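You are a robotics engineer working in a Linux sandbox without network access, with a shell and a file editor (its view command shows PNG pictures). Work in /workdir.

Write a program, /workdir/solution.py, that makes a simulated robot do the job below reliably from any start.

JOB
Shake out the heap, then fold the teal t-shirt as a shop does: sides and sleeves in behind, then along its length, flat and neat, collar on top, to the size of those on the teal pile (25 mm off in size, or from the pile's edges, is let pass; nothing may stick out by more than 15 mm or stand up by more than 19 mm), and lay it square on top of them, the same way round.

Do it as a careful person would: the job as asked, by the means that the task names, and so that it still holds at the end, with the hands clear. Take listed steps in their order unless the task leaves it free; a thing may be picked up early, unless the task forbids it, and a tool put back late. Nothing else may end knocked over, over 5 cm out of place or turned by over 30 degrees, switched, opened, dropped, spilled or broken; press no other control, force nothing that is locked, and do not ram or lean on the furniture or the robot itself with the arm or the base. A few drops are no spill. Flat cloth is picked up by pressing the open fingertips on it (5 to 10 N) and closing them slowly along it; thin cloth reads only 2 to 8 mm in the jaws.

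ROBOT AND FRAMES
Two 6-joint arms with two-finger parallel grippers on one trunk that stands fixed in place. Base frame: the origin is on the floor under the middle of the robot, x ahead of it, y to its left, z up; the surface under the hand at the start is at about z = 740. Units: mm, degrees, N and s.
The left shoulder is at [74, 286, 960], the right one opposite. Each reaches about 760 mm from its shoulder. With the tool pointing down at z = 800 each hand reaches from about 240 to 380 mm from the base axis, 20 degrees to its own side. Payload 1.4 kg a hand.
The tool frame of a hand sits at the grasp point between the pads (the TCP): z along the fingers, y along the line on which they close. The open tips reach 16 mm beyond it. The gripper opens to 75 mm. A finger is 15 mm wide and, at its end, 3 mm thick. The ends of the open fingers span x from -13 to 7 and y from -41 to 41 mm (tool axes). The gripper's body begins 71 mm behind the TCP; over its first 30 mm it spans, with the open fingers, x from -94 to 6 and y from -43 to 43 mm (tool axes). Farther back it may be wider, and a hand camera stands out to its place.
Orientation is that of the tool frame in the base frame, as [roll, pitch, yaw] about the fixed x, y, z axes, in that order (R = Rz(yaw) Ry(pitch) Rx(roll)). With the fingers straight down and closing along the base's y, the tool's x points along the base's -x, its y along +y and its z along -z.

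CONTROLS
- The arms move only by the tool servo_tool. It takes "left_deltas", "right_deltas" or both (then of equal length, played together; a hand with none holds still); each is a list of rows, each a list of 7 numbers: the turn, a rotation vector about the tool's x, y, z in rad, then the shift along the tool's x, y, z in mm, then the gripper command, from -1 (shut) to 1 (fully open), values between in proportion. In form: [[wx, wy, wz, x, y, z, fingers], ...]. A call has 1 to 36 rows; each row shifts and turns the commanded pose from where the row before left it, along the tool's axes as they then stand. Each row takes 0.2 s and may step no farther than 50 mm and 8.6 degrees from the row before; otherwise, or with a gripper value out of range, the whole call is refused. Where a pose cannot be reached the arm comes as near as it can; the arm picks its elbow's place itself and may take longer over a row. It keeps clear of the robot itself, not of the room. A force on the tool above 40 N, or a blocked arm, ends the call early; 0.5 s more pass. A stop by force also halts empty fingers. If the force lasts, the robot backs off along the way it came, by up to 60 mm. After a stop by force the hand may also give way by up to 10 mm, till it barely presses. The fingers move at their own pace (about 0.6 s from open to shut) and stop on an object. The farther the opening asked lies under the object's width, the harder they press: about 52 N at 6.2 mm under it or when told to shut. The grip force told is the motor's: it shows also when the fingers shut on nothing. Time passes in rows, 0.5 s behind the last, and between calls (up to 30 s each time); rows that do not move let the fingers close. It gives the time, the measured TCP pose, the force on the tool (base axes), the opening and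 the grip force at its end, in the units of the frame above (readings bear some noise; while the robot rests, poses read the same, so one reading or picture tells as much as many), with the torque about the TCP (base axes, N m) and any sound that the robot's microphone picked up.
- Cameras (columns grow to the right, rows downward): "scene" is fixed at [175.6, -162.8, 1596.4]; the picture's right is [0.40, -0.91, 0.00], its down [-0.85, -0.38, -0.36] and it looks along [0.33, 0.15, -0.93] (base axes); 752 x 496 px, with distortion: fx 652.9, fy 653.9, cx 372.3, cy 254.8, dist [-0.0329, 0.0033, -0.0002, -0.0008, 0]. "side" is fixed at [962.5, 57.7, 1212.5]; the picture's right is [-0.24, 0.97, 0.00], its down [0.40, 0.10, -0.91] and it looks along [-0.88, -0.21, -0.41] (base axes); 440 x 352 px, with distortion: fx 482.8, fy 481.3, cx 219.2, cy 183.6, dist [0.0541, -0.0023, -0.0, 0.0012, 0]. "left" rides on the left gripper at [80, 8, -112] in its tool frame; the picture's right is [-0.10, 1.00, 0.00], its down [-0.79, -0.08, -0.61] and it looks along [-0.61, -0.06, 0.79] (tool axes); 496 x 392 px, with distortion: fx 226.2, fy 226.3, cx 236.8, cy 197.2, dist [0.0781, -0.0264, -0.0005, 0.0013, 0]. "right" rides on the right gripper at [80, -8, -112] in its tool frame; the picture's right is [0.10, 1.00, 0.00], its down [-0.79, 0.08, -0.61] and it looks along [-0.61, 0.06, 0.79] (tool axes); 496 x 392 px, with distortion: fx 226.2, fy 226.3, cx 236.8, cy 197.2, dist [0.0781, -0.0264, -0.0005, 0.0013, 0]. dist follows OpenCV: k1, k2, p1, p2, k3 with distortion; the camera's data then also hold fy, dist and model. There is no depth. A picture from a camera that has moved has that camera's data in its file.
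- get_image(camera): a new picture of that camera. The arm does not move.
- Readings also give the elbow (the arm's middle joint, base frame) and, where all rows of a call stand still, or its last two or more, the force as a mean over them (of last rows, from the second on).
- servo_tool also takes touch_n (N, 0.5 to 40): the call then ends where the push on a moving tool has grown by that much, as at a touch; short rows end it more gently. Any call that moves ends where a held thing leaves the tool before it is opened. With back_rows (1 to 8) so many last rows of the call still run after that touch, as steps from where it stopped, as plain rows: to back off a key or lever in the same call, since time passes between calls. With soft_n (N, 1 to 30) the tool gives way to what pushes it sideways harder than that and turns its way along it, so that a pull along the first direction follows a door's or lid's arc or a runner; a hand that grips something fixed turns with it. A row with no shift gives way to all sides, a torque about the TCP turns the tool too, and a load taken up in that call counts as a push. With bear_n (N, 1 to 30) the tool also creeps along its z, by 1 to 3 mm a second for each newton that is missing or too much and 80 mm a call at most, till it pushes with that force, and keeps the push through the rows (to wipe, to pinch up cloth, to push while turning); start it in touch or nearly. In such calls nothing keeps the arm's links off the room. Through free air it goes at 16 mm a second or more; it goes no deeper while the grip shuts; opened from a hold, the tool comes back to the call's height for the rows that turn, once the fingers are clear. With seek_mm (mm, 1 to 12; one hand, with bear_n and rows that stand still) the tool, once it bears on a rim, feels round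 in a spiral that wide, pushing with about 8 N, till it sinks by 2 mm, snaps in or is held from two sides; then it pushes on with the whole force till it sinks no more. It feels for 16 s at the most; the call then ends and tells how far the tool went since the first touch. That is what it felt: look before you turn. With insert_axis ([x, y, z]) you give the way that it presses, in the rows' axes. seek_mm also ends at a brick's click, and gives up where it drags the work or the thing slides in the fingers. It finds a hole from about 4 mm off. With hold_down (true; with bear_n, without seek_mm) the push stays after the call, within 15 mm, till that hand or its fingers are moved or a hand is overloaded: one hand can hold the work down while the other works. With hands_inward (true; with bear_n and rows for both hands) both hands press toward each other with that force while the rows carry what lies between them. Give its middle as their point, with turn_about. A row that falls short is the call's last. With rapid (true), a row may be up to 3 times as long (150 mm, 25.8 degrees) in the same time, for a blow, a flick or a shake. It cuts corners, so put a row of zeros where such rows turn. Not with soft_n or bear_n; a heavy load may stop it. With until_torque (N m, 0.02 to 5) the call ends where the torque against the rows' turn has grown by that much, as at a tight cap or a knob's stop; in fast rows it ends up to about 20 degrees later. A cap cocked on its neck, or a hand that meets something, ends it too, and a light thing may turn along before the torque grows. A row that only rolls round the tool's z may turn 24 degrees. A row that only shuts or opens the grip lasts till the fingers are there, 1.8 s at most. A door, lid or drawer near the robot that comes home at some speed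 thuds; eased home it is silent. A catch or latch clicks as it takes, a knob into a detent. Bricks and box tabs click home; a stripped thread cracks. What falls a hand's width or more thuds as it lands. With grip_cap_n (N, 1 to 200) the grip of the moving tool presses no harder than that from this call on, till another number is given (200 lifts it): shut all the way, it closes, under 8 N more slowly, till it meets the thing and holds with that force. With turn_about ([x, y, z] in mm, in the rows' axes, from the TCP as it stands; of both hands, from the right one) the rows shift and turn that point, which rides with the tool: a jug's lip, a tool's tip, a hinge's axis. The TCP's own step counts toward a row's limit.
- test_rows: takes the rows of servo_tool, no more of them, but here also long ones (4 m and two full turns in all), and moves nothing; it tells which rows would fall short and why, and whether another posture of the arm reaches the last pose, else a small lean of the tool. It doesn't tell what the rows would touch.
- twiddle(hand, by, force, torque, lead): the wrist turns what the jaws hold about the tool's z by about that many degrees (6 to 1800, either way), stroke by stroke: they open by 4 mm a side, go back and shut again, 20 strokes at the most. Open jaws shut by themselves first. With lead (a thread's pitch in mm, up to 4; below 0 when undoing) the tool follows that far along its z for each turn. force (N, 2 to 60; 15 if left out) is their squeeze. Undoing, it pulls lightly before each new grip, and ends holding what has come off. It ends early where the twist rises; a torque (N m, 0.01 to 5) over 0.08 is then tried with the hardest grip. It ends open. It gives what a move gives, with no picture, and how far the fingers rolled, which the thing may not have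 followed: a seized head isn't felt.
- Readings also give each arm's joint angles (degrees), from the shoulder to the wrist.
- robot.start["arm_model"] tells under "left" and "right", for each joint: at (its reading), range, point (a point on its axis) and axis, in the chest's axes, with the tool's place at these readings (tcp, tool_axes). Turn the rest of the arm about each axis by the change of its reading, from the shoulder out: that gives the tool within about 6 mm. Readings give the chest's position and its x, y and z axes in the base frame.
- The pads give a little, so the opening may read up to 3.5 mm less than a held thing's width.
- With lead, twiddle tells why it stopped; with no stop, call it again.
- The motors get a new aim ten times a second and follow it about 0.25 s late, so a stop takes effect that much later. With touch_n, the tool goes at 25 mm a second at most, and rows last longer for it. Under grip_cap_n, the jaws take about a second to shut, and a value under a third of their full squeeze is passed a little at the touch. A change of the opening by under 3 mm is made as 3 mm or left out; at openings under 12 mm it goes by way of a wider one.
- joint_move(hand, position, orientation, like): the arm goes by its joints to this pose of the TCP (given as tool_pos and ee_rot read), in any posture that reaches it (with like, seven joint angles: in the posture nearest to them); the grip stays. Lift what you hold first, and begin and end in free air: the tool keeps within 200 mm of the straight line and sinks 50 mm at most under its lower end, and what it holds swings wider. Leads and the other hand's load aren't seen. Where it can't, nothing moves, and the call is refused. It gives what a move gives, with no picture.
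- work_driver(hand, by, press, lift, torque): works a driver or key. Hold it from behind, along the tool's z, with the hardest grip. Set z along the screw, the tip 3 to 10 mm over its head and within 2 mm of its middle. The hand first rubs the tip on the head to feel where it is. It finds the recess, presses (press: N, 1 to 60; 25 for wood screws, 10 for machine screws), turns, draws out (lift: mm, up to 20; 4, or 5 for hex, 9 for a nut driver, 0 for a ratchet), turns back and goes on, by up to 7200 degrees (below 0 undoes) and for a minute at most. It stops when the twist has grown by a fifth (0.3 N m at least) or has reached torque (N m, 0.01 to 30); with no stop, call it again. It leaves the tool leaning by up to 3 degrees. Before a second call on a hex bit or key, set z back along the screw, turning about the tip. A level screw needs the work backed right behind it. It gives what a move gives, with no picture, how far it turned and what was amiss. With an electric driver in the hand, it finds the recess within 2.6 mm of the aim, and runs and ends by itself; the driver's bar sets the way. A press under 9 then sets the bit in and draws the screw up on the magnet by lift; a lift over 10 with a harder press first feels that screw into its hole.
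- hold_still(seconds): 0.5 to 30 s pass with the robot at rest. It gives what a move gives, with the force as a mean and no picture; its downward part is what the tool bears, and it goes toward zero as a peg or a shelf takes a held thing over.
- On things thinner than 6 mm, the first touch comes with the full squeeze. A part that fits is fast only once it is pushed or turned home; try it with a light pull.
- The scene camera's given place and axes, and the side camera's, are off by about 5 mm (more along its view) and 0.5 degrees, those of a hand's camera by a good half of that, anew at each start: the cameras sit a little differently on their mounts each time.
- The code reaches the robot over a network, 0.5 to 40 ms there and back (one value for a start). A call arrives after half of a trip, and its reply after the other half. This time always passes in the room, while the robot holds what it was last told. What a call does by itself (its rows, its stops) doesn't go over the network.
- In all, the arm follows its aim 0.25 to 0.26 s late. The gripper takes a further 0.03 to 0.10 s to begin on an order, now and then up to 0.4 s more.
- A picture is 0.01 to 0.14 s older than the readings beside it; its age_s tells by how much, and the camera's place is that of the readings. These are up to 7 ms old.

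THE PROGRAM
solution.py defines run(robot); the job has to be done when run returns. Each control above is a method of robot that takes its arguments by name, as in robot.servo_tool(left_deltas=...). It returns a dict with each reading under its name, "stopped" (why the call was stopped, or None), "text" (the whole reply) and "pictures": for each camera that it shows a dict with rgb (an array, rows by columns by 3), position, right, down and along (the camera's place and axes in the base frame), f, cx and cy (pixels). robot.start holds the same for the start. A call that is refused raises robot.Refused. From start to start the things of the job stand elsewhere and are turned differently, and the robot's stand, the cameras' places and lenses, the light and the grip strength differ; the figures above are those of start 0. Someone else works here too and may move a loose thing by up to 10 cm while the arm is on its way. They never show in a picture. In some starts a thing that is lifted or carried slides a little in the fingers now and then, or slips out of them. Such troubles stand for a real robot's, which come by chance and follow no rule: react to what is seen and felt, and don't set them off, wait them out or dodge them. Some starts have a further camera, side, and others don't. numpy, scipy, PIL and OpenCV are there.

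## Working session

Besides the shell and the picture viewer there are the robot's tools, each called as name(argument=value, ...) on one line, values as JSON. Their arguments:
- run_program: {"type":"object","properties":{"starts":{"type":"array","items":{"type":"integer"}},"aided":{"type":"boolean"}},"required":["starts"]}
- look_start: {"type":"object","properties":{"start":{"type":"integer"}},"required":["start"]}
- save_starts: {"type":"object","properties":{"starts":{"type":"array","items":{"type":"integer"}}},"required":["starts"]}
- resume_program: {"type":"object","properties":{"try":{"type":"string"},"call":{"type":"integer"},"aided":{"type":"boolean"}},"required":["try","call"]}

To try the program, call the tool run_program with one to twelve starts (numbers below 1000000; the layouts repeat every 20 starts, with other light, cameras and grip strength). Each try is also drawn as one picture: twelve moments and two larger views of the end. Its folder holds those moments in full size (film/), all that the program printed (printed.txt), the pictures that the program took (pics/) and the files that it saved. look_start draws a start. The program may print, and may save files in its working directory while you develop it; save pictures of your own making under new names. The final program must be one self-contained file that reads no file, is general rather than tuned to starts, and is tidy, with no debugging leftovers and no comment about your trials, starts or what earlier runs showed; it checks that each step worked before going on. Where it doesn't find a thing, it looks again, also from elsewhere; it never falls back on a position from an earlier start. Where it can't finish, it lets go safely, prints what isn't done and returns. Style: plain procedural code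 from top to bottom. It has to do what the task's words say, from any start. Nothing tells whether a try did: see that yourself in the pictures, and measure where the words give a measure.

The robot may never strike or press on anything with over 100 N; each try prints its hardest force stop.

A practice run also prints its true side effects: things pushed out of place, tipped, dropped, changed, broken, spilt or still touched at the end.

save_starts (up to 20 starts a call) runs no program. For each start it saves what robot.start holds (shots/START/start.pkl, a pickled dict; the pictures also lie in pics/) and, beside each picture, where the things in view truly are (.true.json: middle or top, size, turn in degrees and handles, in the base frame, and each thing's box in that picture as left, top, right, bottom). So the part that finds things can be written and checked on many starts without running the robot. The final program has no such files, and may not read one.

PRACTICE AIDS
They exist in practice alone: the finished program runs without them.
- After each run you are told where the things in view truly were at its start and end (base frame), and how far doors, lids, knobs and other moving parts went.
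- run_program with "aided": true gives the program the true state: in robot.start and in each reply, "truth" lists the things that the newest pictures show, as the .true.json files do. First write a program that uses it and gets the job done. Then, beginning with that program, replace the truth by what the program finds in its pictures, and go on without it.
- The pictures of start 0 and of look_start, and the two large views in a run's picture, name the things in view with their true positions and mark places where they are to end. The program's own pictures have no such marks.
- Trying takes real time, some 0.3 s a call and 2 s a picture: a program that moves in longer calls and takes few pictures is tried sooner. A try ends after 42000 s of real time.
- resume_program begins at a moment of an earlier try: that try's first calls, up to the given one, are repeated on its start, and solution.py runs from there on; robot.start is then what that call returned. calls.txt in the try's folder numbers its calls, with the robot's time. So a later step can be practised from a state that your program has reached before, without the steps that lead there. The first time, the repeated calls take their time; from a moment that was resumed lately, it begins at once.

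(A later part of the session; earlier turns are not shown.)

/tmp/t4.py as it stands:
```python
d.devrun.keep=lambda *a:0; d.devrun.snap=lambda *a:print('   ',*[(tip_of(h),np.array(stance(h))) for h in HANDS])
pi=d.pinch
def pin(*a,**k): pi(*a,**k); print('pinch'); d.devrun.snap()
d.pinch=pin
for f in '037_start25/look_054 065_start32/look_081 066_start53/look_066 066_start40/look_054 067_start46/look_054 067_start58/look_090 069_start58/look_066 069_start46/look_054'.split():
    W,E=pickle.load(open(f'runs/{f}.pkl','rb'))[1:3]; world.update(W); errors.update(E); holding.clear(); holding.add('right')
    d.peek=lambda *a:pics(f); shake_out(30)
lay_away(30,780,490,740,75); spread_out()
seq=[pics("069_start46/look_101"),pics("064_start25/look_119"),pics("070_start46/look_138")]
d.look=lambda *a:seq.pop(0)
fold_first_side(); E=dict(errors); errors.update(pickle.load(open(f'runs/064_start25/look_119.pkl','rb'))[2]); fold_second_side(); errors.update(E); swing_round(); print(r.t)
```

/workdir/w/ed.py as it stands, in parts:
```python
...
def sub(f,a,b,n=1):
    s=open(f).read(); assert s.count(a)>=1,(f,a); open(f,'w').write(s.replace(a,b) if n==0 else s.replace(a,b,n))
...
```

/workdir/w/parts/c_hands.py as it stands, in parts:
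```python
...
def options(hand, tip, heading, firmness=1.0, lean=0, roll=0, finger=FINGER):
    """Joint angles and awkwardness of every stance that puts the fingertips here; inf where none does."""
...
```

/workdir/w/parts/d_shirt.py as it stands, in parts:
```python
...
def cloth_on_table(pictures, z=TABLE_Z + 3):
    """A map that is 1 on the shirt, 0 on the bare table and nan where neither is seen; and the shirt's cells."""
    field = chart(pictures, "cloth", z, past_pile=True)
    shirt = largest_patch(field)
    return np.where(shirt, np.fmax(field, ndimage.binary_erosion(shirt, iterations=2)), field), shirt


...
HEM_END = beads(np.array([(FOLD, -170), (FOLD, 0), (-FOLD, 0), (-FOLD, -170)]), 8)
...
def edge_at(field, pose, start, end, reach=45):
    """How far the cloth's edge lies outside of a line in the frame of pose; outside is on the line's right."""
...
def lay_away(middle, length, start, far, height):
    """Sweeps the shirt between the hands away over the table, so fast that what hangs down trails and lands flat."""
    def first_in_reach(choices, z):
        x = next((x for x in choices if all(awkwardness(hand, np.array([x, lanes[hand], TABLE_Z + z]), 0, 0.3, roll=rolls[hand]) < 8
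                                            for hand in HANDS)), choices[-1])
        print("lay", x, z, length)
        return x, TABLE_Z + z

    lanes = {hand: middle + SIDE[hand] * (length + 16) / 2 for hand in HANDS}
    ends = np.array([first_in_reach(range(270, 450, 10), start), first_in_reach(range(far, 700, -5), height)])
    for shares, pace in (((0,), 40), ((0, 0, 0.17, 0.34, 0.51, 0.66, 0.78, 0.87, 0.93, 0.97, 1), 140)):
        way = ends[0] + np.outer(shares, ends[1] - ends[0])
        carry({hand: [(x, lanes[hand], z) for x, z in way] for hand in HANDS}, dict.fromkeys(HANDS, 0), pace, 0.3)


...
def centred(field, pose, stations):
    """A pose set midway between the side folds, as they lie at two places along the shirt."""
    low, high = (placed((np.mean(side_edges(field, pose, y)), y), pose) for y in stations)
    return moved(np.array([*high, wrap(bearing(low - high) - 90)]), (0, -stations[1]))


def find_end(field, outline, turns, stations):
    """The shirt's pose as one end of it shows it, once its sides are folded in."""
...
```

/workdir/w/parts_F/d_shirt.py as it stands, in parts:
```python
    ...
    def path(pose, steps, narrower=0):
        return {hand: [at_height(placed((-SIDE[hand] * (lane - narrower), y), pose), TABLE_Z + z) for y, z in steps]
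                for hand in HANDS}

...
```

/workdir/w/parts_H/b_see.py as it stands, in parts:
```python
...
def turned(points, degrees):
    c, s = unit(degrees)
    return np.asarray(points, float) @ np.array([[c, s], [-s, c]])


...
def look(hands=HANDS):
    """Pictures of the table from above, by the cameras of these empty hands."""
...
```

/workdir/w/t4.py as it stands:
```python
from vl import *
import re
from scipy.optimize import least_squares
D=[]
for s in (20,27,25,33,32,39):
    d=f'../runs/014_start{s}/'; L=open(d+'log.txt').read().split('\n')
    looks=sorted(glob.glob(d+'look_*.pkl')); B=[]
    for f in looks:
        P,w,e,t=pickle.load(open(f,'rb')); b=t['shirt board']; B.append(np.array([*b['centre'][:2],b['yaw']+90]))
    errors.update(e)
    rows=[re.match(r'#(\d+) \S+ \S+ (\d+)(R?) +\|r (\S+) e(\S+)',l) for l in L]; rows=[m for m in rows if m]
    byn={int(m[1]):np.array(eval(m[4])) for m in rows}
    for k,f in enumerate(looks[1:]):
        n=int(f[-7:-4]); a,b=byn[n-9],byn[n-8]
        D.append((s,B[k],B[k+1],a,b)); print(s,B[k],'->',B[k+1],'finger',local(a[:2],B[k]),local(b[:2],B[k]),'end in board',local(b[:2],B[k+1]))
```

```bash
cd /workdir; sed -n 271,510p w/parts/d_shirt.py; cat w/devrun.py; cat w/ft.py
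```

```text
    for attempt in range(2):
        _, shirt, hem, top, face_up = find_flat_shirt()
        if face_up:
            break
        if attempt:
            raise Trouble("the shirt's front is not to be seen")
        pinch({"left": placed(hem_corner(shirt, hem) + (12, -8), hem), "right": placed((-208, -598), top)},
              {"left": hem[2], "right": top[2]})
        spread_out()
    edge = outermost(shirt, hem, (0, 1), (-FOLD - 40, -100), (-FOLD - 25, 50))[1]
    pinch({"left": placed((-FOLD - 4, edge - 22), hem), "right": placed((-FOLD - 12, SHOULDER + 20), top)},
          {hand: top[2] - 90 * SIDE[hand] for hand in HANDS}, 0.1, 2, 25, ["left"])
    middle = world["bed"][1] + SHOULDER / 2
    lay_away(middle, hold_up(middle, gap(), 560, -65), 540, 795, 45)
    let_go(HANDS)
    retire(HANDS)


def fold_second_side():
    """Turns the near side and its sleeve over like a page, about a line parallel to the first fold."""
    field, shirt, hem, top, face_up = find_flat_shirt()
    body = np.array([*hem[:2], bearing(hem[:2] - placed((0, NECK), top)) - 90])
    far = [(FOLD + 10 + edge_at(field, body, (FOLD + 10, y - 60), (FOLD + 10, y + 60)), y) for y in (-100, -500)]
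    cuff = placed(outermost(shirt, body, (-1, 0), (-450, -560), (0, -400)), body)
    print("fold", far, "slack", placed(CUFF, body) - cuff, body)
    if face_up or np.linalg.norm(placed(CUFF, body) - cuff) > 48:
        raise Trouble("the first side is not folded in neatly")
    far = placed(far, body)
    strip = moved(np.array([*far[0], bearing(far[0] - far[1]) - 90]), (-FOLD - 9, 100))   # the fold's height hides 9 mm
    pinch({"left": placed(hem_corner(shirt, hem) + (-2, -14), hem), "right": cuff + (10, -20)},
          {"left": hem[2] - 90, "right": top[2] + 100}, 0.1)
    drawn = strip - (0, 0, np.degrees(max(0, placed((0, -500), strip)[0] - 660) / 500))
    print("strip", strip, drawn)
    arcs = {}
    for hand in HANDS:
        radius, y = local(tip_of(hand, read=True)[:2], strip) + (FOLD, 4 * SIDE[hand])
        arcs[hand] = [at_height(placed((radius * unit(angle)[0] - FOLD, y), drawn),
                                TABLE_Z + 8 + angle / 15 - 0.88 * radius * unit(angle)[1]) for angle in range(0, 181, 30)]
    carry({hand: arc[:1] for hand, arc in arcs.items()}, pace=20)
    carry({hand: arc[1:] for hand, arc in arcs.items()}, {"left": strip[2] - 90, "right": strip[2] + 55}, 35)
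    holding.clear()
    shift(dict.fromkeys(HANDS, (0, 0, 0)), grip=0.1)
    carry({"left": [tip_of("left") + (45, 0, z) for z in (0, 180)], "right": [tip_of("right") + (25, 0, z) for z in (12, 180)]},
          pace=25, firmness=0.3)
    retire(HANDS)


def side_edges(field, pose, y):
    """Where the two side folds are, around y in the frame of pose."""
    return (-FOLD - edge_at(field, pose, (-FOLD, y + 30), (-FOLD, y - 30)),
            FOLD + edge_at(field, pose, (FOLD, y - 30), (FOLD, y + 30)))


def near_edge(y):
    """Where the table begins, at this distance to the side."""
    return next(x for x in range(100, 600) if on_table((x, y), 0))


def swing_round():
    """Swings the collar end towards the robot, as far as the table goes, so that both hands reach the shoulders."""
    field, _ = cloth_on_table(look(), TABLE_Z + 5)
    poses = [find_end(field, HEM_END, range(-15, 16, 3), (-100, -500))]
    widths = [np.ptp(side_edges(field, poses[0], y)) for y in (-60, -300, -550)]
    print("widths", widths)
    while len(poses) < 20:
        pose = pivoted(poses[-1], (0, -160), poses[-1][2] - 4)
        corner = placed((-FOLD, SHOULDER), pose)
        if corner[0] < 238 or not on_table(corner, 0):
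            break
        poses.append(pose)
    print("swing", poses[-1])
    slide("right", (-105, -500), poses, 30, -0.2)


def centred(field, pose, stations):
    """A pose set midway between the side folds, as they lie at two places along the shirt."""
    low, high = (placed((np.mean(side_edges(field, pose, y)), y), pose) for y in stations)
    return moved(np.array([*high, wrap(bearing(low - high) - 90)]), (0, -stations[1]))


def find_end(field, outline, turns, stations):
    """The shirt's pose as one end of it shows it, once its sides are folded in."""
    pose, share = search(field, outline, turns, 8)
    print("end", pose, share)
    if share < 0.55:
        raise Trouble("the sides are not folded in neatly")
    return centred(field, pose, stations)


def fold_length():
    """Rolls the chest over onto the hem's half, so low that the sleeves cannot drop out.

    The arms are too short for one stroke: between strokes they press down and draw the whole shirt nearer."""
    def tip(hand, pose, y, z):
        return at_height(placed((-SIDE[hand] * (lane + 10 * (z < 0)), y), pose), TABLE_Z + z)   # pressing hands close in

    def headings(pose):
        return {hand: pose[2] + 90 - 90 * SIDE[hand] for hand in HANDS}

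    def go(*steps):
        carry({hand: [tip(hand, *step) for step in steps] for hand in HANDS}, headings(steps[-1][0]), 28, lean=27)
        devrun.snap(("side", "scene"))

    def middle():
        return np.mean([tip_of(hand, read=True)[:2] for hand in HANDS], axis=0)

    def farthest(pose):
        for y in np.arange(-25, SHOULDER + 200, -10):
            if all(awkwardness(hand, tip(hand, pose, y, -4), headings(pose)[hand], lean=27) < 9 for hand in HANDS):
                break
        return y

    def draw(poses, y):
        go((poses[0], y, 0))
        held = local(middle(), poses[0])
        go(*[(pose, y, -4) for pose in poses[1:]])
        ease_off(HANDS)
        return moved(np.array([*middle(), poses[-1][2]]), -held)

    field, _ = cloth_on_table(look(), TABLE_Z + 5)
    chest = find_end(field, CHEST_END, range(-78, -23, 3), (-450, -590))
    hem = find_end(field, HEM_END, range(-66, -11, 3), (-50, -230))
    lane = np.ptp(side_edges(field, chest, -590)) / 2 - 14
    ends = {hand: SHOULDER - edge_at(field, chest, (-SIDE[hand] * (lane - 6) - 8, SHOULDER), (-SIDE[hand] * (lane - 6) + 8, SHOULDER))
            for hand in HANDS}
    print("lane", lane, ends, chest, hem, np.ptp(side_edges(field, hem, -50)))
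    pinch({hand: tip(hand, chest, ends[hand] + 2, 0)[:2] for hand in HANDS}, headings(chest), 0.2, 3, 27)
    y = farthest(hem)
    go((chest, SHOULDER + 25, 30), (chest, SHOULDER + 65, 52), (chest, SHOULDER + 130, 52), (hem, y, 54))
    pivot = (0, -110)
    drawn = moved(hem, (0, (placed(pivot, hem)[0] - pivot[1] + (SHOULDER + y) / 2 - 215) / unit(hem[2])[1]))
    hem = draw([hem] + [pivoted(drawn, pivot, turn) for turn in np.linspace(hem[2], -94, 7)], y)
    picture = take_picture("scene")
    devrun.keep([picture])
    print("stroke", y, drawn, hem)
    seen, share = search(in_picture(picture, "cloth", MAP_XY, TABLE_Z + 8), HEM_END, range(-111, -50, 3), 10)
    print("hem", seen, share, bearing(seen[:2] - middle()) - 90)
    hem = seen if share > 0.4 else hem
    hem[2] = bearing(hem[:2] - middle()) - 90
    y = farthest(hem)
    go((hem, local(middle(), hem)[1] + 10, 48), (hem, y, 56))
    hem = draw([hem, moved(hem, (0, y - PAST_HEM - 25))], y)
    print("stroke", y, hem)
    go((hem, y - 10, 70), (hem, PAST_HEM - 24, 120), (hem, PAST_HEM - 8, 70), (hem, PAST_HEM, 25))
    let_go(HANDS)
    retire(HANDS)


def find_packet(pictures):
    """The folded shirt's pose, in the middle of its crease and with x towards the collar; its size; the crease's skew."""
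    field, shirt = cloth_on_table(pictures, TABLE_Z + 10)
    points = MAP_XY[shirt]
    turn = min(range(50, 131), key=lambda turn: np.ptp(turned(points, -turn), axis=0).prod())
    pose = centred(field, np.array([*points.mean(0), turn]), (110, -110))
    left, right = (170 + edge_at(field, pose, (x + 35, 170), (x - 35, 170)) for x in (75, -75))
    crease = (left + right) / 2
    size = crease - local(points, pose)[:, 1].min(), np.ptp(side_edges(field, pose, crease - 40))
    print("packet", moved(pose, (0, crease)) - (0, 0, 90), size, np.ptp(local(points, pose), axis=0), bearing((150, left - right)))
    return moved(pose, (0, crease)) - (0, 0, 90), size, bearing((150, left - right))


def scoop(packet, width):
    """Slips a finger of each hand under the folded shirt, from the sides and near the crease, and grips it there.

    Gives where each hand holds it, in its own frame, and at what height that hand felt the table."""
    spots = {hand: placed((35, SIDE[hand] * (width / 2 + 12)), packet) for hand in HANDS}
    hover(spots, {hand: packet[2] - 60 * SIDE[hand] for hand in HANDS}, 0.2, 0.5, 63, 90, 40)
    shift(dict.fromkeys(HANDS, (0, 0, -37)), rows=3)
    grips = {hand: np.array([35, SIDE[hand] * width / 2, TABLE_Z - 16 + (measured(hand) - aim[hand][0])[2]]) for hand in HANDS}
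    steer(grips, packet, [(0, 12, 17), (2, -16, 17)], pace=10)
    for hand in HANDS:   # a finger that has jammed on the table is raised a little
        grips[hand][2] += 5 * (np.linalg.norm(measured(hand) - aim[hand][0]) > 20)
    steer(grips, packet, [(2, -16, 17), (5, -44, 17)], pace=10)
    shift(dict.fromkeys(HANDS, (0, 0, 0)), grip=-1)
    holding.update(HANDS)
    for hand in HANDS:
        grips[hand][:2] = local(tip_of(hand, read=True)[:2], packet) + (-6, 14 * SIDE[hand])
    print("grips", grips)
    return grips


def steer(grips, pose, steps, pace=25, heading=60, lean=63):
    """Moves the hands to their grips on a folded shirt at this pose, and by steps ahead, outward and up from there."""
    paths = {hand: [grips[hand] + np.multiply(step, (1, SIDE[hand], 1)) for step in steps] for hand in HANDS}
    carry({hand: [at_height(placed(point[:2], pose), point[2]) for point in path] for hand, path in paths.items()},
          {hand: pose[2] - heading * SIDE[hand] for hand in HANDS}, pace, 0.5, lean=lean, roll=90)
    devrun.snap(("side", "scene"))


def release(grips, pose, height, heading=60, lean=63):
    """Opens the hands and draws the lower fingers out from under the folded shirt."""
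    holding.clear()
    shift(dict.fromkeys(HANDS, (0, 0, 0)), grip=-0.2)
    steer(grips, pose, [(-8, 55, height + 8), (-8, 70, height + 60)], 20, heading, lean)
    steer(grips, np.array([380, pose[1], 0]), [(0, 90, 280)], 60, heading, 30)
    retire(HANDS)


def push_away():
    """Slides the folded shirt to the back of the table, so that the board fits in before it."""
    packet, (_, width), world["skew"] = find_packet(look())
    if abs(packet[1]) > 15 or abs(packet[2]) > 4:
        centre = placed((175, 0), packet)
        lever = np.clip(125 ** 2 * np.radians(packet[2]) * centre[1] / (centre[1] ** 2 + 100), -100, 100)
        slide("left", (175 + lever, 0), np.linspace(packet, (max(centre[0] - 175, 280), 0, 0), 3), 0, 1)
        packet, (_, width), _ = find_packet(look())
    grips = scoop(packet, width)
    goal = np.array([min(625, near_edge(0) + TABLE_SIZE[0] - 360), 0, 0])
    steer(grips, packet, [(0, 0, 6)], 12)
    steer(grips, goal, [(0, 0, 6)])
    release(grips, goal, 0)


def bring_board():
    pictures = look()
    find_board(pictures)
    goal = moved(find_packet(pictures)[0] * (1, 1, 0), (-BOARD_SIZE[0] / 2 - 20, -4))
    move_board(goal)


def stack():
    """Draws the folded shirt up onto the pile, crease first."""
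    pictures = look()
    find_board(pictures)
    packet, (_, width), skew = find_packet(pictures)
    packet[2] += skew - world["skew"]   # any bend that the push has left comes out when it is drawn
    end = moved(world["board"], (-PILE_SIZE[0] / 2 - 6, 4)) + (0, 0, 1)
    grips = scoop(packet, width)
    steer(grips, packet, [(0, 0, 40), (-10, 2, 85)], 20)
    steer(grips, end, [(330, 2, 85), (170, 2, 75)])
    steer(grips, end, [(0, 2, 75), (0, 2, 62)], 25, 70, 30)
    release(grips, end, 56, 70, 30)


def put_board_back():
    move_board(world["home"])
import sys,os,pickle,time,traceback,glob
sys.path.insert(0,'/workdir/w'); sys.path.insert(0,'/workdir/w/parts')
import numpy as np, devlog, importlib
import a_motion as c
np.set_printoptions(precision=1,suppress=True,linewidth=200,legacy='1.25')
MODS=[importlib.import_module(os.path.basename(f)[:-3]) for f in sorted(glob.glob('/workdir/w/parts/?_*.py'))]
def setall(name,v):
    for m in MODS:
        if hasattr(m,name): setattr(m,name,v)
from b_see import *
KEEP=('rgb','position','right','down','along','f','fy','cx','cy','dist','camera','joints')
R=None
def begin(r,resume=None):
    global R
    MODS[2].devrun=MODS[3].devrun=sys.modules[__name__]; devlog.quiet(); R=devlog.Tap(r,c); setall('robot',R); readings.update(r.start)
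    os.makedirs('st',exist_ok=True); R.hook=lambda:dump(f'st/{R.n}.pkl')
    look0=MODS[1].look
    def look(*a,**k):
        P=look0(*a,**k)
        pickle.dump(([{k:p[k] for k in KEEP} for p in P],dict(world),dict(errors),dict(R.truth)),open(f'look_{R.n:03d}.pkl','wb'))
        print('LOOK',R.n); R.T(); return P
    setall('look',look)
    peek0=MODS[2].peek
    def peek(*a,**k):
        P=peek0(*a,**k)
        pickle.dump(([{k:p[k] for k in KEEP} for p in P],dict(world),dict(errors),dict(R.truth)),open(f'look_{R.n:03d}.pkl','wb'))
        print('PEEK',R.n); R.T(); return P
    setall('peek',peek)
    cal0=MODS[1].calibrate
    def calibrate(high,low):
        pickle.dump(([{k:p[k] for k in KEEP} for p in high],[{k:p[k] for k in KEEP} for p in low],dict(R.truth)),open('cal.pkl','wb')); cal0(high,low)
        b=R.truth.get('shirt board'); print('CAL',world,errors,b and world['board']-[*b['centre'][:2],b['yaw']+90])
    setall('calibrate',calibrate)
    if resume:
        S=pickle.load(open(resume,'rb')); aim.update(S['aim']); world.update(S['world']); errors.update(S['errors']); holding.update(S['holding']); rolls.update(S.get('rolls',{})); R.n=S['n']; R.truth.update(S['truth']); readings.update(S['readings'])
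        return R
    for h in HANDS: aim[h]=[None,None,1.0]; adopt_measured(h)
    sweep({h:[joints_for(h,at_height(aim[h][0],max(aim[h][0][2],1000)),aim[h][1]),REST[h]] for h in HANDS},grip=-1)
    return R
def mark(tag):
    print('MARK',tag,R.n,time.strftime('%H:%M:%S')); R.T(); b=R.truth.get('shirt board')
    if b: print('    board',b['centre'],b['yaw']+90,world.get('board'))
    dump(f'st/{R.n}.pkl'); sys.stdout.flush()
def dump(f):
    pickle.dump(dict(aim=aim,world=world,errors=errors,holding=holding,rolls=rolls,n=R.n,truth=R.truth,readings={k:v for k,v in readings.items() if k not in('pictures','truth')}),open(f,'wb'))
def snap(cams=('side',)):
    for cam in cams:
        try: cv2.imwrite(f'snap_{R.n+1:03d}_{cam}.png',R.get_image(camera=cam)['pictures'][cam]['rgb'][...,::-1])
        except R.Refused: pass
def keep(P):
    pickle.dump(([{k:p[k] for k in KEEP} for p in P],dict(world),dict(errors),dict(R.truth)),open(f'look_{R.n:03d}.pkl','wb')); print('PEEK',R.n); R.T()
def scan(c,hand='left',base=740,xs=(-110,0,110),ys=(-70,70)):
    ch=MODS[2]; P=[]
    for i,y in enumerate(ys):
        for x in xs[::1-2*(i%2)]:
            j,cost=ch.options(hand,np.array([c[0]+x+30,c[1]+y,base+150.]),0,3,lean=-20)
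            sweep({hand:[j[np.unravel_index(cost.argmin(),cost.shape)]]},grip=-1,rest=1); P.append(take_picture(hand))
    ch.retire([hand]); keep(P)
def judge():
    t,p=R.truth.get('teal t-shirt'),R.truth.get('pile')
    pose=np.array([*p['centre'][:2],p['yaw']+90]); f=lambda q:np.r_[local(q[:2],pose),q[2]-787].round().astype(int).tolist()
    print('JUDGE corners',[f(q) for q in t['corners']],'neck',f(t['neck']),'middle',f(t['centre']),'top',t['top_z']-787,'own',[f(q) for q in t['own_corners']],'pile in board',local(pose[:2],world['board']),pose[2]-world['board'][2])
"""ft.py state 'code': run code on the fake robot"""
import sys,pickle,types; sys.path[:0]=['/workdir/w','/workdir/w/parts']
import fake, devrun
from d_shirt import *
import d_shirt as d
def setup(st):
    global r
    S=pickle.load(open(f'/workdir/runs/{st}.pkl','rb')); world.update(S['world']); errors.update(S['errors'])
    r=fake.Fake(); devrun.setall('robot',r); readings.update(r.start); devrun.MODS[2].devrun=d.devrun=types.SimpleNamespace(snap=lambda *a:print({h:(tip_of(h),joints_for(h,*aim[h][:2])) for h in HANDS}))
    for h in HANDS: aim[h]=[None,None,1.0]; adopt_measured(h)
def pics(f):
    P,W,E,T=pickle.load(open(f'/workdir/runs/{f}.pkl','rb')); return [prepare(p,p['camera'],p['joints']) for p in P]
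if __name__=='__main__': setup(sys.argv[1]); exec(sys.argv[2])
```

```bash
cd /workdir; sed -i 's/lay_away(30,780/lay_away(30,630/' /tmp/t4.py; time python3 w/ft.py 069_start46/st/94 "$(cat /tmp/t4.py)" 2>&1 | tail -60
```

```text
gather -111.69528788839922 59.42154644264048
pinch
    (array([407.7, -57.8, 710.9]), array([-111.7,   15. ])) (array([ 430., -450., 1250.]), array([-5., 72.]))
gather -90.280572886503 29.999640303239346
pinch
    (array([ 372.4, -142.3,  711.2]), array([-90.3,  24. ])) (array([ 430., -450., 1250.]), array([-5., 72.]))
gather -65.54356111922256 54.82884373691013
pinch
    (array([ 422.5, -123. ,  717.1]), array([-65.5,  30. ])) (array([ 430., -450., 1250.]), array([-5., 72.]))
gather -69.89744923616182 26.514862828901244
pinch
    (array([ 390.5, -172.3,  715.9]), array([-69.9,  33. ])) (array([ 430., -450., 1250.]), array([-5., 72.]))
gather -102.80127979927857 46.097201034824025
pinch
    (array([ 419.3, -140.7,  716.4]), array([-102.8,   36. ])) (array([ 430., -450., 1250.]), array([-5., 72.]))
gather -101.57228356328586 47.537459413575505
pinch
    (array([ 465. , -147.6,  713.9]), array([-96.6,  48. ])) (array([ 430., -450., 1250.]), array([-5., 72.]))
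gather -81.6701145882907 58.7042995706816
pinch
    (array([ 453.3, -116.8,  716.1]), array([-81.7,  36. ])) (array([ 430., -450., 1250.]), array([-5., 72.]))
gather -110.90351263333991 40.38377665493772
pinch
    (array([ 461.2, -149. ,  714.1]), array([-105.9,   48. ])) (array([ 430., -450., 1250.]), array([-5., 72.]))
lay 270 490 630
lay 740 75 630
side 637.6872848679568
side 637.6872848679565
lay 270 595 637.6872848679565
lay 820 110 637.6872848679565
Traceback (most recent call last):
  File "/workdir/w/ft.py", line 13, in <module>
    if __name__=='__main__': setup(sys.argv[1]); exec(sys.argv[2])
                                                 ~~~~^^^^^^^^^^^^^
  File "<string>", line 8, in <module>
  File "/workdir/w/parts/d_shirt.py", line 240, in spread_out
    lay_away(middle, length, 595, 820, 110)
    ~~~~~~~~^^^^^^^^^^^^^^^^^^^^^^^^^^^^^^^
  File "/workdir/w/parts/d_shirt.py", line 205, in lay_away
    carry({hand: [(x, lanes[hand], z) for x, z in way] for hand in HANDS}, dict.fromkeys(HANDS, 0), pace, 0.3)
    ~~~~~^^^^^^^^^^^^^^^^^^^^^^^^^^^^^^^^^^^^^^^^^^^^^^^^^^^^^^^^^^^^^^^^^^^^^^^^^^^^^^^^^^^^^^^^^^^^^^^^^^^^^
  File "/workdir/w/parts/c_hands.py", line 89, in carry
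    routes[hand] = postures(hand, tips, np.linspace((first[0], rolls[hand]), last, len(tips) + 1)[1:], firmness, lean, first)
                   ~~~~~~~~^^^^^^^^^^^^^^^^^^^^^^^^^^^^^^^^^^^^^^^^^^^^^^^^^^^^^^^^^^^^^^^^^^^^^^^^^^^^^^^^^^^^^^^^^^^^^^^^^^
  File "/workdir/w/parts/c_hands.py", line 67, in postures
    raise Trouble(f"the {hand} hand cannot reach {np.round(tip)}")
a_motion.Trouble: the left hand cannot reach [ 270.  312. 1335.]
real	0m4.833s
user	0m4.715s
sys	0m0.288s
```

```bash
cd /workdir; cat > /tmp/t5.py <<'EOF'
for hand,y in (('left',312),('left',250),('left',150),('right',-340),('right',-420),('right',-520)):
  for z,roll in ((595,20),(490,0),(540,-65)):
    s=''
    for x in range(270,460,20):
        j,c=options(hand,np.array([x,y,740.+z]),0,0.3,0,roll); i=np.unravel_index(c.argmin(),c.shape)
        s+=f' {x}:{c.min():.1f}({SWIVELS[i]:.0f},{TILTS[i]:.0f})'
    print(hand,y,z,s)
EOF
python3 w/ft.py 069_start46/st/94 "$(cat /tmp/t5.py)"; grep -n "lay\|side" runs/071_start46/printed.txt | head -40
```

```text
left 312 595  270:4.6(-15,84) 290:2.5(-10,78) 310:2.1(5,72) 330:2.1(0,72) 350:2.1(0,72) 370:2.1(0,72) 390:2.1(0,72) 410:2.1(0,72) 430:2.2(5,72) 450:2.2(0,75)
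left 312 490  270:1.8(5,54) 290:1.3(0,57) 310:1.2(0,54) 330:1.2(0,54) 350:1.2(0,54) 370:1.1(0,51) 390:1.1(0,51) 410:1.1(0,51) 430:1.1(0,51) 450:1.1(0,51)
left 312 540  270:inf(-90,-30) 290:1.7(5,63) 310:1.5(-5,60) 330:1.4(0,60) 350:1.4(-5,57) 370:1.3(0,57) 390:1.3(0,57) 410:1.3(0,57) 430:1.3(0,57) 450:1.3(0,57)
left 250 595  270:4.7(-30,78) 290:2.6(10,78) 310:2.1(-5,72) 330:2.1(0,72) 350:2.1(0,72) 370:2.1(0,72) 390:2.1(0,72) 410:2.1(0,72) 430:2.2(0,75) 450:2.2(0,75)
left 250 490  270:1.4(-10,57) 290:1.3(-5,57) 310:1.2(-5,54) 330:1.2(0,54) 350:1.2(0,54) 370:1.1(-5,51) 390:1.1(-5,51) 410:1.1(-5,51) 430:1.1(-5,51) 450:1.2(0,54)
left 250 540  270:inf(-90,-30) 290:1.9(-20,60) 310:1.6(-5,63) 330:1.5(-5,60) 350:1.5(0,60) 370:1.4(-10,57) 390:1.3(-5,57) 410:1.3(-5,57) 430:1.3(-5,57) 450:1.3(-5,57)
left 150 595  270:2.4(-15,75) 290:2.3(-10,75) 310:2.2(-15,72) 330:2.1(-10,72) 350:2.1(-10,72) 370:2.2(-10,72) 390:2.2(0,75) 410:2.2(0,75) 430:2.3(-5,75) 450:2.4(0,78)
left 150 490  270:1.6(-20,57) 290:1.5(-15,57) 310:1.4(-10,57) 330:1.3(-10,54) 350:1.2(-10,54) 370:1.2(-5,54) 390:1.2(-5,54) 410:1.2(-5,54) 430:1.2(-5,54) 450:1.2(-10,54)
left 150 540  270:2.1(-20,66) 290:1.9(-20,63) 310:1.8(-15,63) 330:1.7(-10,63) 350:1.6(-5,63) 370:1.5(-10,60) 390:1.5(-10,60) 410:1.5(-5,60) 430:1.5(-10,60) 450:1.6(-5,63)
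right -340 595  270:2.6(5,81) 290:2.3(0,75) 310:2.1(-5,72) 330:2.1(0,72) 350:2.1(0,72) 370:2.1(0,72) 390:2.1(0,72) 410:2.1(0,72) 430:2.2(0,75) 450:2.2(0,75)
right -340 490  270:1.4(-5,57) 290:1.3(-5,57) 310:1.3(-5,54) 330:1.2(0,54) 350:1.2(0,54) 370:1.2(0,54) 390:1.2(-5,51) 410:1.1(-5,51) 430:1.2(0,54) 450:1.2(0,54)
right -340 540  270:2.2(-15,66) 290:1.6(-5,63) 310:1.5(0,60) 330:1.4(0,60) 350:1.4(0,60) 370:1.4(0,57) 390:1.3(0,57) 410:1.3(0,57) 430:1.3(0,57) 450:1.3(0,57)
right -420 595  270:2.5(-15,75) 290:2.3(-10,75) 310:2.3(-15,72) 330:2.2(-10,72) 350:2.1(-10,72) 370:2.1(-10,72) 390:2.2(-10,72) 410:2.2(0,75) 430:2.3(-5,75) 450:2.4(-10,75)
right -420 490  270:1.5(-10,60) 290:1.4(-10,57) 310:1.3(-5,57) 330:1.3(-10,54) 350:1.2(-5,54) 370:1.2(-5,54) 390:1.2(-5,54) 410:1.2(0,54) 430:1.2(0,54) 450:1.2(-5,54)
right -420 540  270:1.7(-10,63) 290:1.6(-5,63) 310:1.5(-10,60) 330:1.5(-5,60) 350:1.4(0,60) 370:1.4(-10,57) 390:1.4(-5,57) 410:1.3(-5,57) 430:1.3(-5,57) 450:1.4(0,60)
right -520 595  270:2.6(-20,75) 290:2.5(-10,78) 310:2.4(-15,75) 330:2.4(-15,75) 350:2.4(-15,75) 370:2.5(-10,78) 390:2.5(-10,78) 410:2.5(-10,78) 430:2.6(-15,78) 450:2.7(-10,81)
right -520 490  270:1.7(-15,60) 290:1.6(-20,57) 310:1.5(-15,57) 330:1.4(-10,57) 350:1.4(-10,57) 370:1.4(-10,57) 390:1.4(-5,57) 410:1.4(-10,57) 430:1.4(-10,57) 450:1.5(-5,60)
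right -520 540  270:1.9(-20,63) 290:1.8(-20,60) 310:1.6(-15,60) 330:1.6(-15,60) 350:1.5(-10,60) 370:1.5(-10,60) 390:1.5(-5,60) 410:1.5(-5,60) 430:1.5(-10,60) 450:1.6(0,63)
```

```bash
cd /workdir; ls runs/071*; cat runs/071*/printed.txt | grep -v "^ *[0-9]* " | head -60; cat solution.py | tail -40
```

```text
calls.txt
film
film.png
log.txt
look_093.pkl
look_100.pkl
look_107.pkl
look_114.pkl
look_121.pkl
look_128.pkl
look_135.pkl
look_142.pkl
pics
printed.txt
snap_091_side.png
snap_094_side.png
snap_098_side.png
snap_101_side.png
snap_105_side.png
snap_108_side.png
snap_112_side.png
snap_115_side.png
snap_119_side.png
snap_122_side.png
snap_126_side.png
snap_129_side.png
snap_133_side.png
snap_136_side.png
snap_140_side.png
snap_143_side.png
solution.py
st
import sys; sys.path.insert(0,'/workdir/w')
import devrun; from devrun import mark, snap
from d_shirt import *
import d_shirt as d, traceback
def scan1(): devrun.scan((430,10))
def scan2(): devrun.scan(world['board'][:2]+(30,0),base=787); snap(('scene',)); devrun.judge()
ALL=[make_room, take_heap, take_one_side, spread_out, fold_first_side, fold_second_side, swing_round, fold_length, scan1, push_away, bring_board, stack, scan2, put_board_back]
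def steps(*fs):
    for f in fs: f(); mark(f.__name__)
def rest(f): steps(*ALL[ALL.index(f):])
def run(r):
    try:
        if r.start['time_s']<0.5:
            devrun.begin(r); find_bearings(); world['home']=world['board']; world['bed']=choose_bed(); print(world['bed']); mark('cal')
            return steps(*ALL)
        R=devrun.begin(r,'/workdir/runs/069_start46/st/87.pkl'); R.n=87
        middle=world['bed'][1]-305
        def go(way,pace,roll=None,extra=16):
            carry({h:[(x,middle+SIDE[h]*(619+extra)/2,TABLE_Z+z) for x,z in way] for h in HANDS},dict.fromkeys(HANDS,0),pace,0.3,roll=roll)
        def line(a,b,fr): return [np.array(a)+(np.array(b)-a)*f for f in fr]
        FAST=(.17,.34,.51,.66,.78,.87,.93,.97,1)
        V={'A':((270,620),[(820,100)],40),'B':((270,575),[(820,190)],40),'C':((270,560),[(380,450),(620,370),(820,170)],40),
           'D':((270,590),line((270,590),(820,100),FAST),140),'E':((270,580),line((270,580),(820,170),FAST),140)}
        for roll,names in ((85,'ABCDE'),(20,'BDE')):
            for n in names:
                s,way,pace=V[n]
                s=(next(x for x in range(270,450,10) if all(awkwardness(h,np.array([x,middle+SIDE[h]*317,TABLE_Z+s[1]]),0,.3,roll=roll)<8 for h in HANDS)),s[1]); print(s); go([(400,630)],70,roll); go([s],40); shift(dict.fromkeys(HANDS,(0,0,0)),rows=2); snap(); print('VAR',n,roll)
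                go(way,pace); devrun.keep([take_picture('scene')]); snap()

    except Exception: traceback.print_exc(file=sys.stdout)
```

```bash
cd /workdir; cat w/ed.py; python3 - <<'EOF'
import sys; sys.path.insert(0,'w')
from ed import *
sub(D,'range(270, 450, 10)','range(290, 450, 10)')
EOF
time python3 w/ft.py 069_start46/st/94 "$(cat /tmp/t4.py)" 2>&1 | tail -40
```

```text
import re
def sub(f,a,b,n=1):
    s=open(f).read(); assert s.count(a)>=1,(f,a); open(f,'w').write(s.replace(a,b) if n==0 else s.replace(a,b,n))
def fn(f,name,text):
    s=open(f).read(); m=re.search(r'^def %s\(.*?(\n\n\n|\Z)'%name,s,flags=re.S|re.M); assert m,(f,name)
    open(f,'w').write(s[:m.start()]+(text.strip('\n')+('\n\n\n' if m.end()<len(s) else '\n') if text else '')+s[m.end():])
A,B,C,D=['/workdir/w/parts/'+n+'.py' for n in('a_motion','b_see','c_hands','d_shirt')]
lay 740 75 630
side 637.6872848679564
side 637.6872848679565
lay 290 595 637.6872848679565
lay 820 110 637.6872848679565
inspect [675.1 249.2   1. ] 0.9322033898305084 [661.3 253.3   3.1] 0.9111111111111111
print 0.24921630094043887
pinch
    (array([532.7, 222.2, 715. ]), array([-86.9,  24. ])) (array([ 544.1, -371.1,  718.6]), array([83.1, 27. ]))
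lay 290 540 637.2990899471258
lay 795 45 637.2990899471258
inspect [685.1 259.3   1.1] 1.0 [694.9 242.3   0.7] 1.0
print 0.0
fold [(166.0, -100), (154.0, -500)] slack [-13.    8.2] [685.1 259.3   1.5]
pinch
    (array([459.3, 237.7, 718.5]), array([-88.9,   0. ])) (array([ 364.5, -260.3,  725.9]), array([100.7,  -0. ]))
strip [706.  264.3  -0.2] [706.  264.3  -5.3]
end [667.2 293.2  -6.3] 0.6363636363636364
Traceback (most recent call last):
  File "/workdir/w/ft.py", line 13, in <module>
    if __name__=='__main__': setup(sys.argv[1]); exec(sys.argv[2])
                                                 ~~~~^^^^^^^^^^^^^
  File "<string>", line 11, in <module>
  File "/workdir/w/parts/d_shirt.py", line 332, in swing_round
    poses = [find_end(field, HEM_END, range(-15, 16, 3), (-100, -500))]
             ~~~~~~~~^^^^^^^^^^^^^^^^^^^^^^^^^^^^^^^^^^^^^^^^^^^^^^^^^
  File "/workdir/w/parts/d_shirt.py", line 357, in find_end
    return centred(field, pose, stations)
  File "/workdir/w/parts/d_shirt.py", line 347, in centred
    low, high = (placed((np.mean(side_edges(field, pose, y)), y), pose) for y in stations)
    ^^^^^^^^^
  File "/workdir/w/parts/d_shirt.py", line 347, in <genexpr>
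    low, high = (placed((np.mean(side_edges(field, pose, y)), y), pose) for y in stations)
                                 ~~~~~~~~~~^^^^^^^^^^^^^^^^
  File "/workdir/w/parts/d_shirt.py", line 320, in side_edges
    return (-FOLD - edge_at(field, pose, (-FOLD, y + 30), (-FOLD, y - 30)),
                    ~~~~~~~^^^^^^^^^^^^^^^^^^^^^^^^^^^^^^^^^^^^^^^^^^^^^^^
  File "/workdir/w/parts/d_shirt.py", line 80, in edge_at
    raise Trouble("an edge of the shirt is not where it should be")
a_motion.Trouble: an edge of the shirt is not where it should be
real	0m7.224s
user	0m7.111s
sys	0m0.317s
```

```bash
cd /workdir; ls runs/064_start25/*.pkl runs/070_start46/*.pkl runs/06[0-3]*/*.pkl; cat w/lk.py; python3 w/lk.py -s2 2 '70_46:138' '64_25:>119'
```

```text
runs/060_start25/look_185.pkl
runs/061_start25/look_098.pkl
runs/061_start25/look_126.pkl
runs/062_start25/look_098.pkl
runs/062_start25/look_120.pkl
runs/063_start25/look_098.pkl
runs/063_start25/look_117.pkl
runs/063_start25/look_140.pkl
runs/064_start25/look_098.pkl
runs/064_start25/look_119.pkl
runs/064_start25/look_150.pkl
runs/064_start25/look_165.pkl
runs/064_start25/look_191.pkl
runs/064_start25/look_222.pkl
runs/064_start25/look_234.pkl
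runs/064_start25/look_246.pkl
runs/064_start25/look_258.pkl
runs/064_start25/look_265.pkl
runs/064_start25/look_304.pkl
runs/064_start25/look_316.pkl
runs/064_start25/look_328.pkl
runs/070_start46/look_101.pkl
runs/070_start46/look_120.pkl
runs/070_start46/look_138.pkl
runs/070_start46/look_153.pkl
"""lk.py cols run_start:n ... : maps of looks"""
from vl import *
import os; os.system("rm -f /workdir/w/o.png")
args=sys.argv[1:]; S=1; box=(100,950,-600,600)
if args[0].startswith('-s'): S=int(args.pop(0)[2:])
if args[0].startswith('-b'): box=eval(args.pop(0)[2:])
cols=int(args.pop(0)); ims=[]
for a in args:
    r,ns=a.split(':'); r,s=r.split('_'); d=glob.glob(f'/workdir/runs/{int(r):03d}_start{s}')[0]
    fs=[f'{d}/look_{int(n):03d}.pkl' for n in ns.split(',')] if ns[0]!='>' else [f for f in sorted(glob.glob(d+'/look_*')) if int(f[-7:-4])>int(ns[1:])]
    for f in fs:
        P,t=load(f); m=colour(P,745,S,1.3); truthdots(m,t,S); m=crop(m,*box,S).copy(); cv2.putText(m,f'{r}_{s}:{f[-7:-4]}',(4,14),0,.5,(255,255,0)); ims.append(m)
save('o.png',[ims[i:i+cols] for i in range(0,len(ims),cols)])
```

View /workdir/w/o.png

```text
read_image /workdir/w/o.png failed: ret.returncode=1, ret.stderr=b'convert: the picture is 1924x4104 pixels; each side may be at most 4096\n'
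```

```bash
cd /workdir; python3 w/lk.py -s1 3 '70_46:120,138,153' '64_25:119,150,165'
```

```text
(no output)
```

View /workdir/w/o.png

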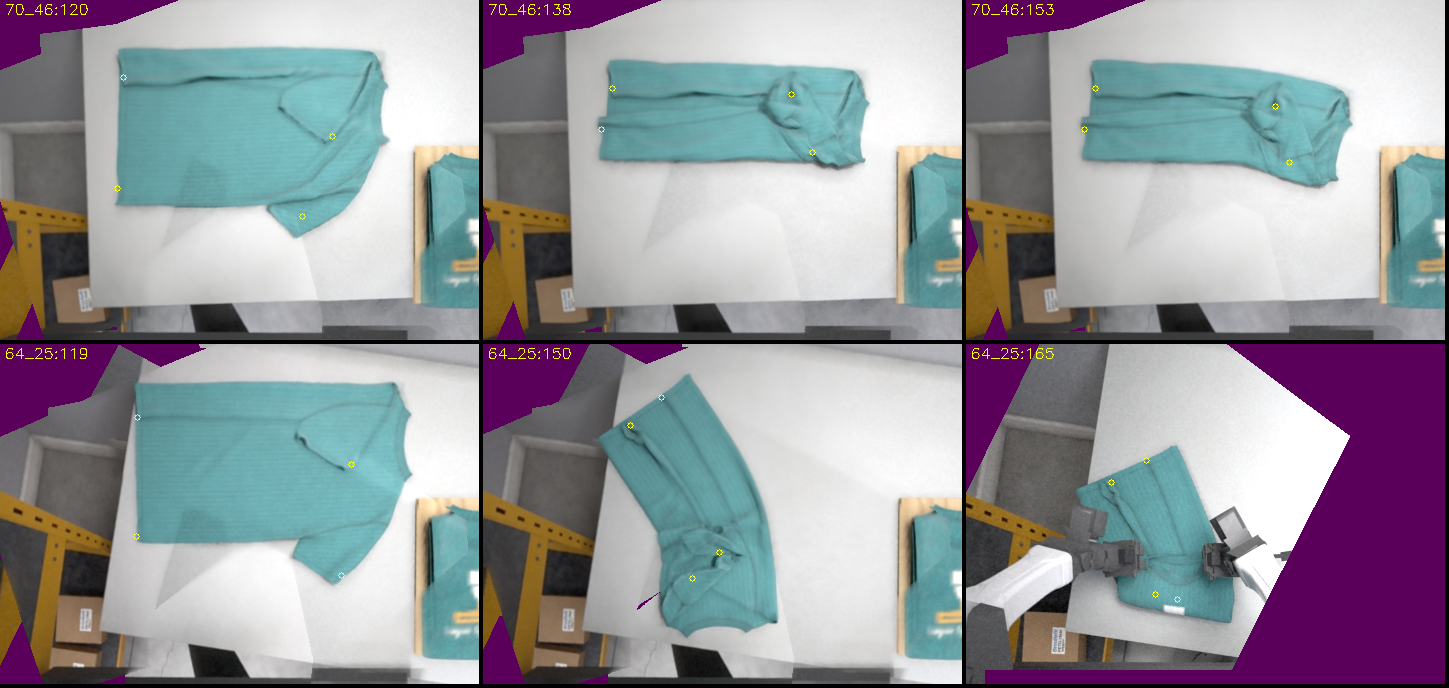

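```bash
cd /workdir; python3 - <<'EOF'
import sys; sys.path.insert(0,'w')
from ed import *
sub(D,'''    field, _ = cloth_on_table(look(), TABLE_Z + 5)
    poses = [find_end(field, HEM_END, range(-15, 16, 3), (-100, -500))]
''','''    field, shirt = cloth_on_table(look(), TABLE_Z + 5)
    poses = [centred(field, boxed(shirt, range(-20, 21)), (-100, -500))]
''')
sub(D,'''def near_edge(y):''','''def boxed(shirt, turns):
    """The pose of the smallest rectangle round the cloth, in the middle of its end towards +y."""
    turn = min(turns, key=lambda turn: np.ptp(turned(MAP_XY[shirt], -turn), axis=0).prod())
    x, y = turned(MAP_XY[shirt], -turn).T
    return np.array([*turned(((x.min() + x.max()) / 2, y.max()), turn), turn])


def near_edge(y):''')
sub(D,'''    turn = min(range(50, 131), key=lambda turn: np.ptp(turned(points, -turn), axis=0).prod())
    pose = centred(field, np.array([*points.mean(0), turn]), (110, -110))
    left, right = (170 + edge_at(field, pose, (x + 35, 170), (x - 35, 170)) for x in (75, -75))
''','''    pose = centred(field, boxed(shirt, range(50, 131)), (-60, -280))
    left, right = (edge_at(field, pose, (x + 35, 0), (x - 35, 0)) for x in (75, -75))
''')
EOF
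python3 w/ft.py 069_start46/st/94 "$(cat /tmp/t4.py)" 2>&1 | tail -4; python3 w/mk.py 069_start46 94 'rest(fold_first_side)'
```

```text
strip [706.  264.3  -0.2] [706.  264.3  -5.3]
widths [250.0, 243.5, 234.0]
swing [777.6 267.1 -41.1]
215.39999999999978
```

run_program(starts=[81,92], aided=true)

```text
start 81: the program ran to its end; ended at 116 s after 84 calls; force stops 0; side effects: shirt board was pushed out of place; shop shirt is still touched; picture: runs/072_start81/film.png
truly, at the start (base frame, mm): teal t-shirt middle [451.0, -127.0, 784.0], its own corners (two of the hem, then the upper outer ends) [[447.0, -221.0, 744.0], [434.0, -114.0, 742.0], [566.0, -222.0, 752.0], [383.0, -187.0, 741.0]], the middle of its top edge [497.0, -22.0, 745.0], 12% lying open; folded teal t-shirt middle [357.0, -501.0, 777.0], turned -97.0 degrees; folded teal t-shirt middle [362.0, -507.0, 758.0], turned -100.0 degrees; shirt board middle [364.0, -506.0, 744.0], turned -99.0 degrees
truly, at the end (base frame, mm): teal t-shirt middle [440.0, -397.0, 896.0], its own corners (two of the hem, then the upper outer ends) [[414.0, -239.0, 752.0], [492.0, -377.0, 749.0], [414.0, -451.0, 1242.0], [499.0, -293.0, 741.0]], the middle of its top edge [419.0, -497.0, 925.0], 11% lying open; folded teal t-shirt middle [363.0, -582.0, 777.0], turned -92.0 degrees; shirt board middle [371.0, -586.0, 744.0], turned -93.0 degrees; folded teal t-shirt middle [369.0, -587.0, 758.0], turned -95.0 degrees
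truly, parts that move: smoked cupboard door turns from 0 (shut) to 110 (open) degrees: 0 at the start, 0 to 0 on the way, 0 at the end

start 92: the program ran to its end; ended at 154 s after 107 calls; force stops 0; side effects: shirt board was pushed out of place; picture: runs/072_start92/film.png
truly, at the start (base frame, mm): teal t-shirt middle [468.0, 49.0, 784.0], its own corners (two of the hem, then the upper outer ends) [[500.0, -40.0, 744.0], [448.0, 55.0, 742.0], [610.0, 3.0, 752.0], [428.0, -33.0, 741.0]], the middle of its top edge [471.0, 163.0, 745.0], 12% lying open
truly, at the end (base frame, mm): teal t-shirt middle [746.0, -51.0, 751.0], its own corners (two of the hem, then the upper outer ends) [[824.0, 266.0, 771.0], [774.0, 77.0, 741.0], [453.0, -246.0, 752.0], [763.0, -179.0, 753.0]], the middle of its top edge [802.0, -320.0, 742.0], 50% lying open
```

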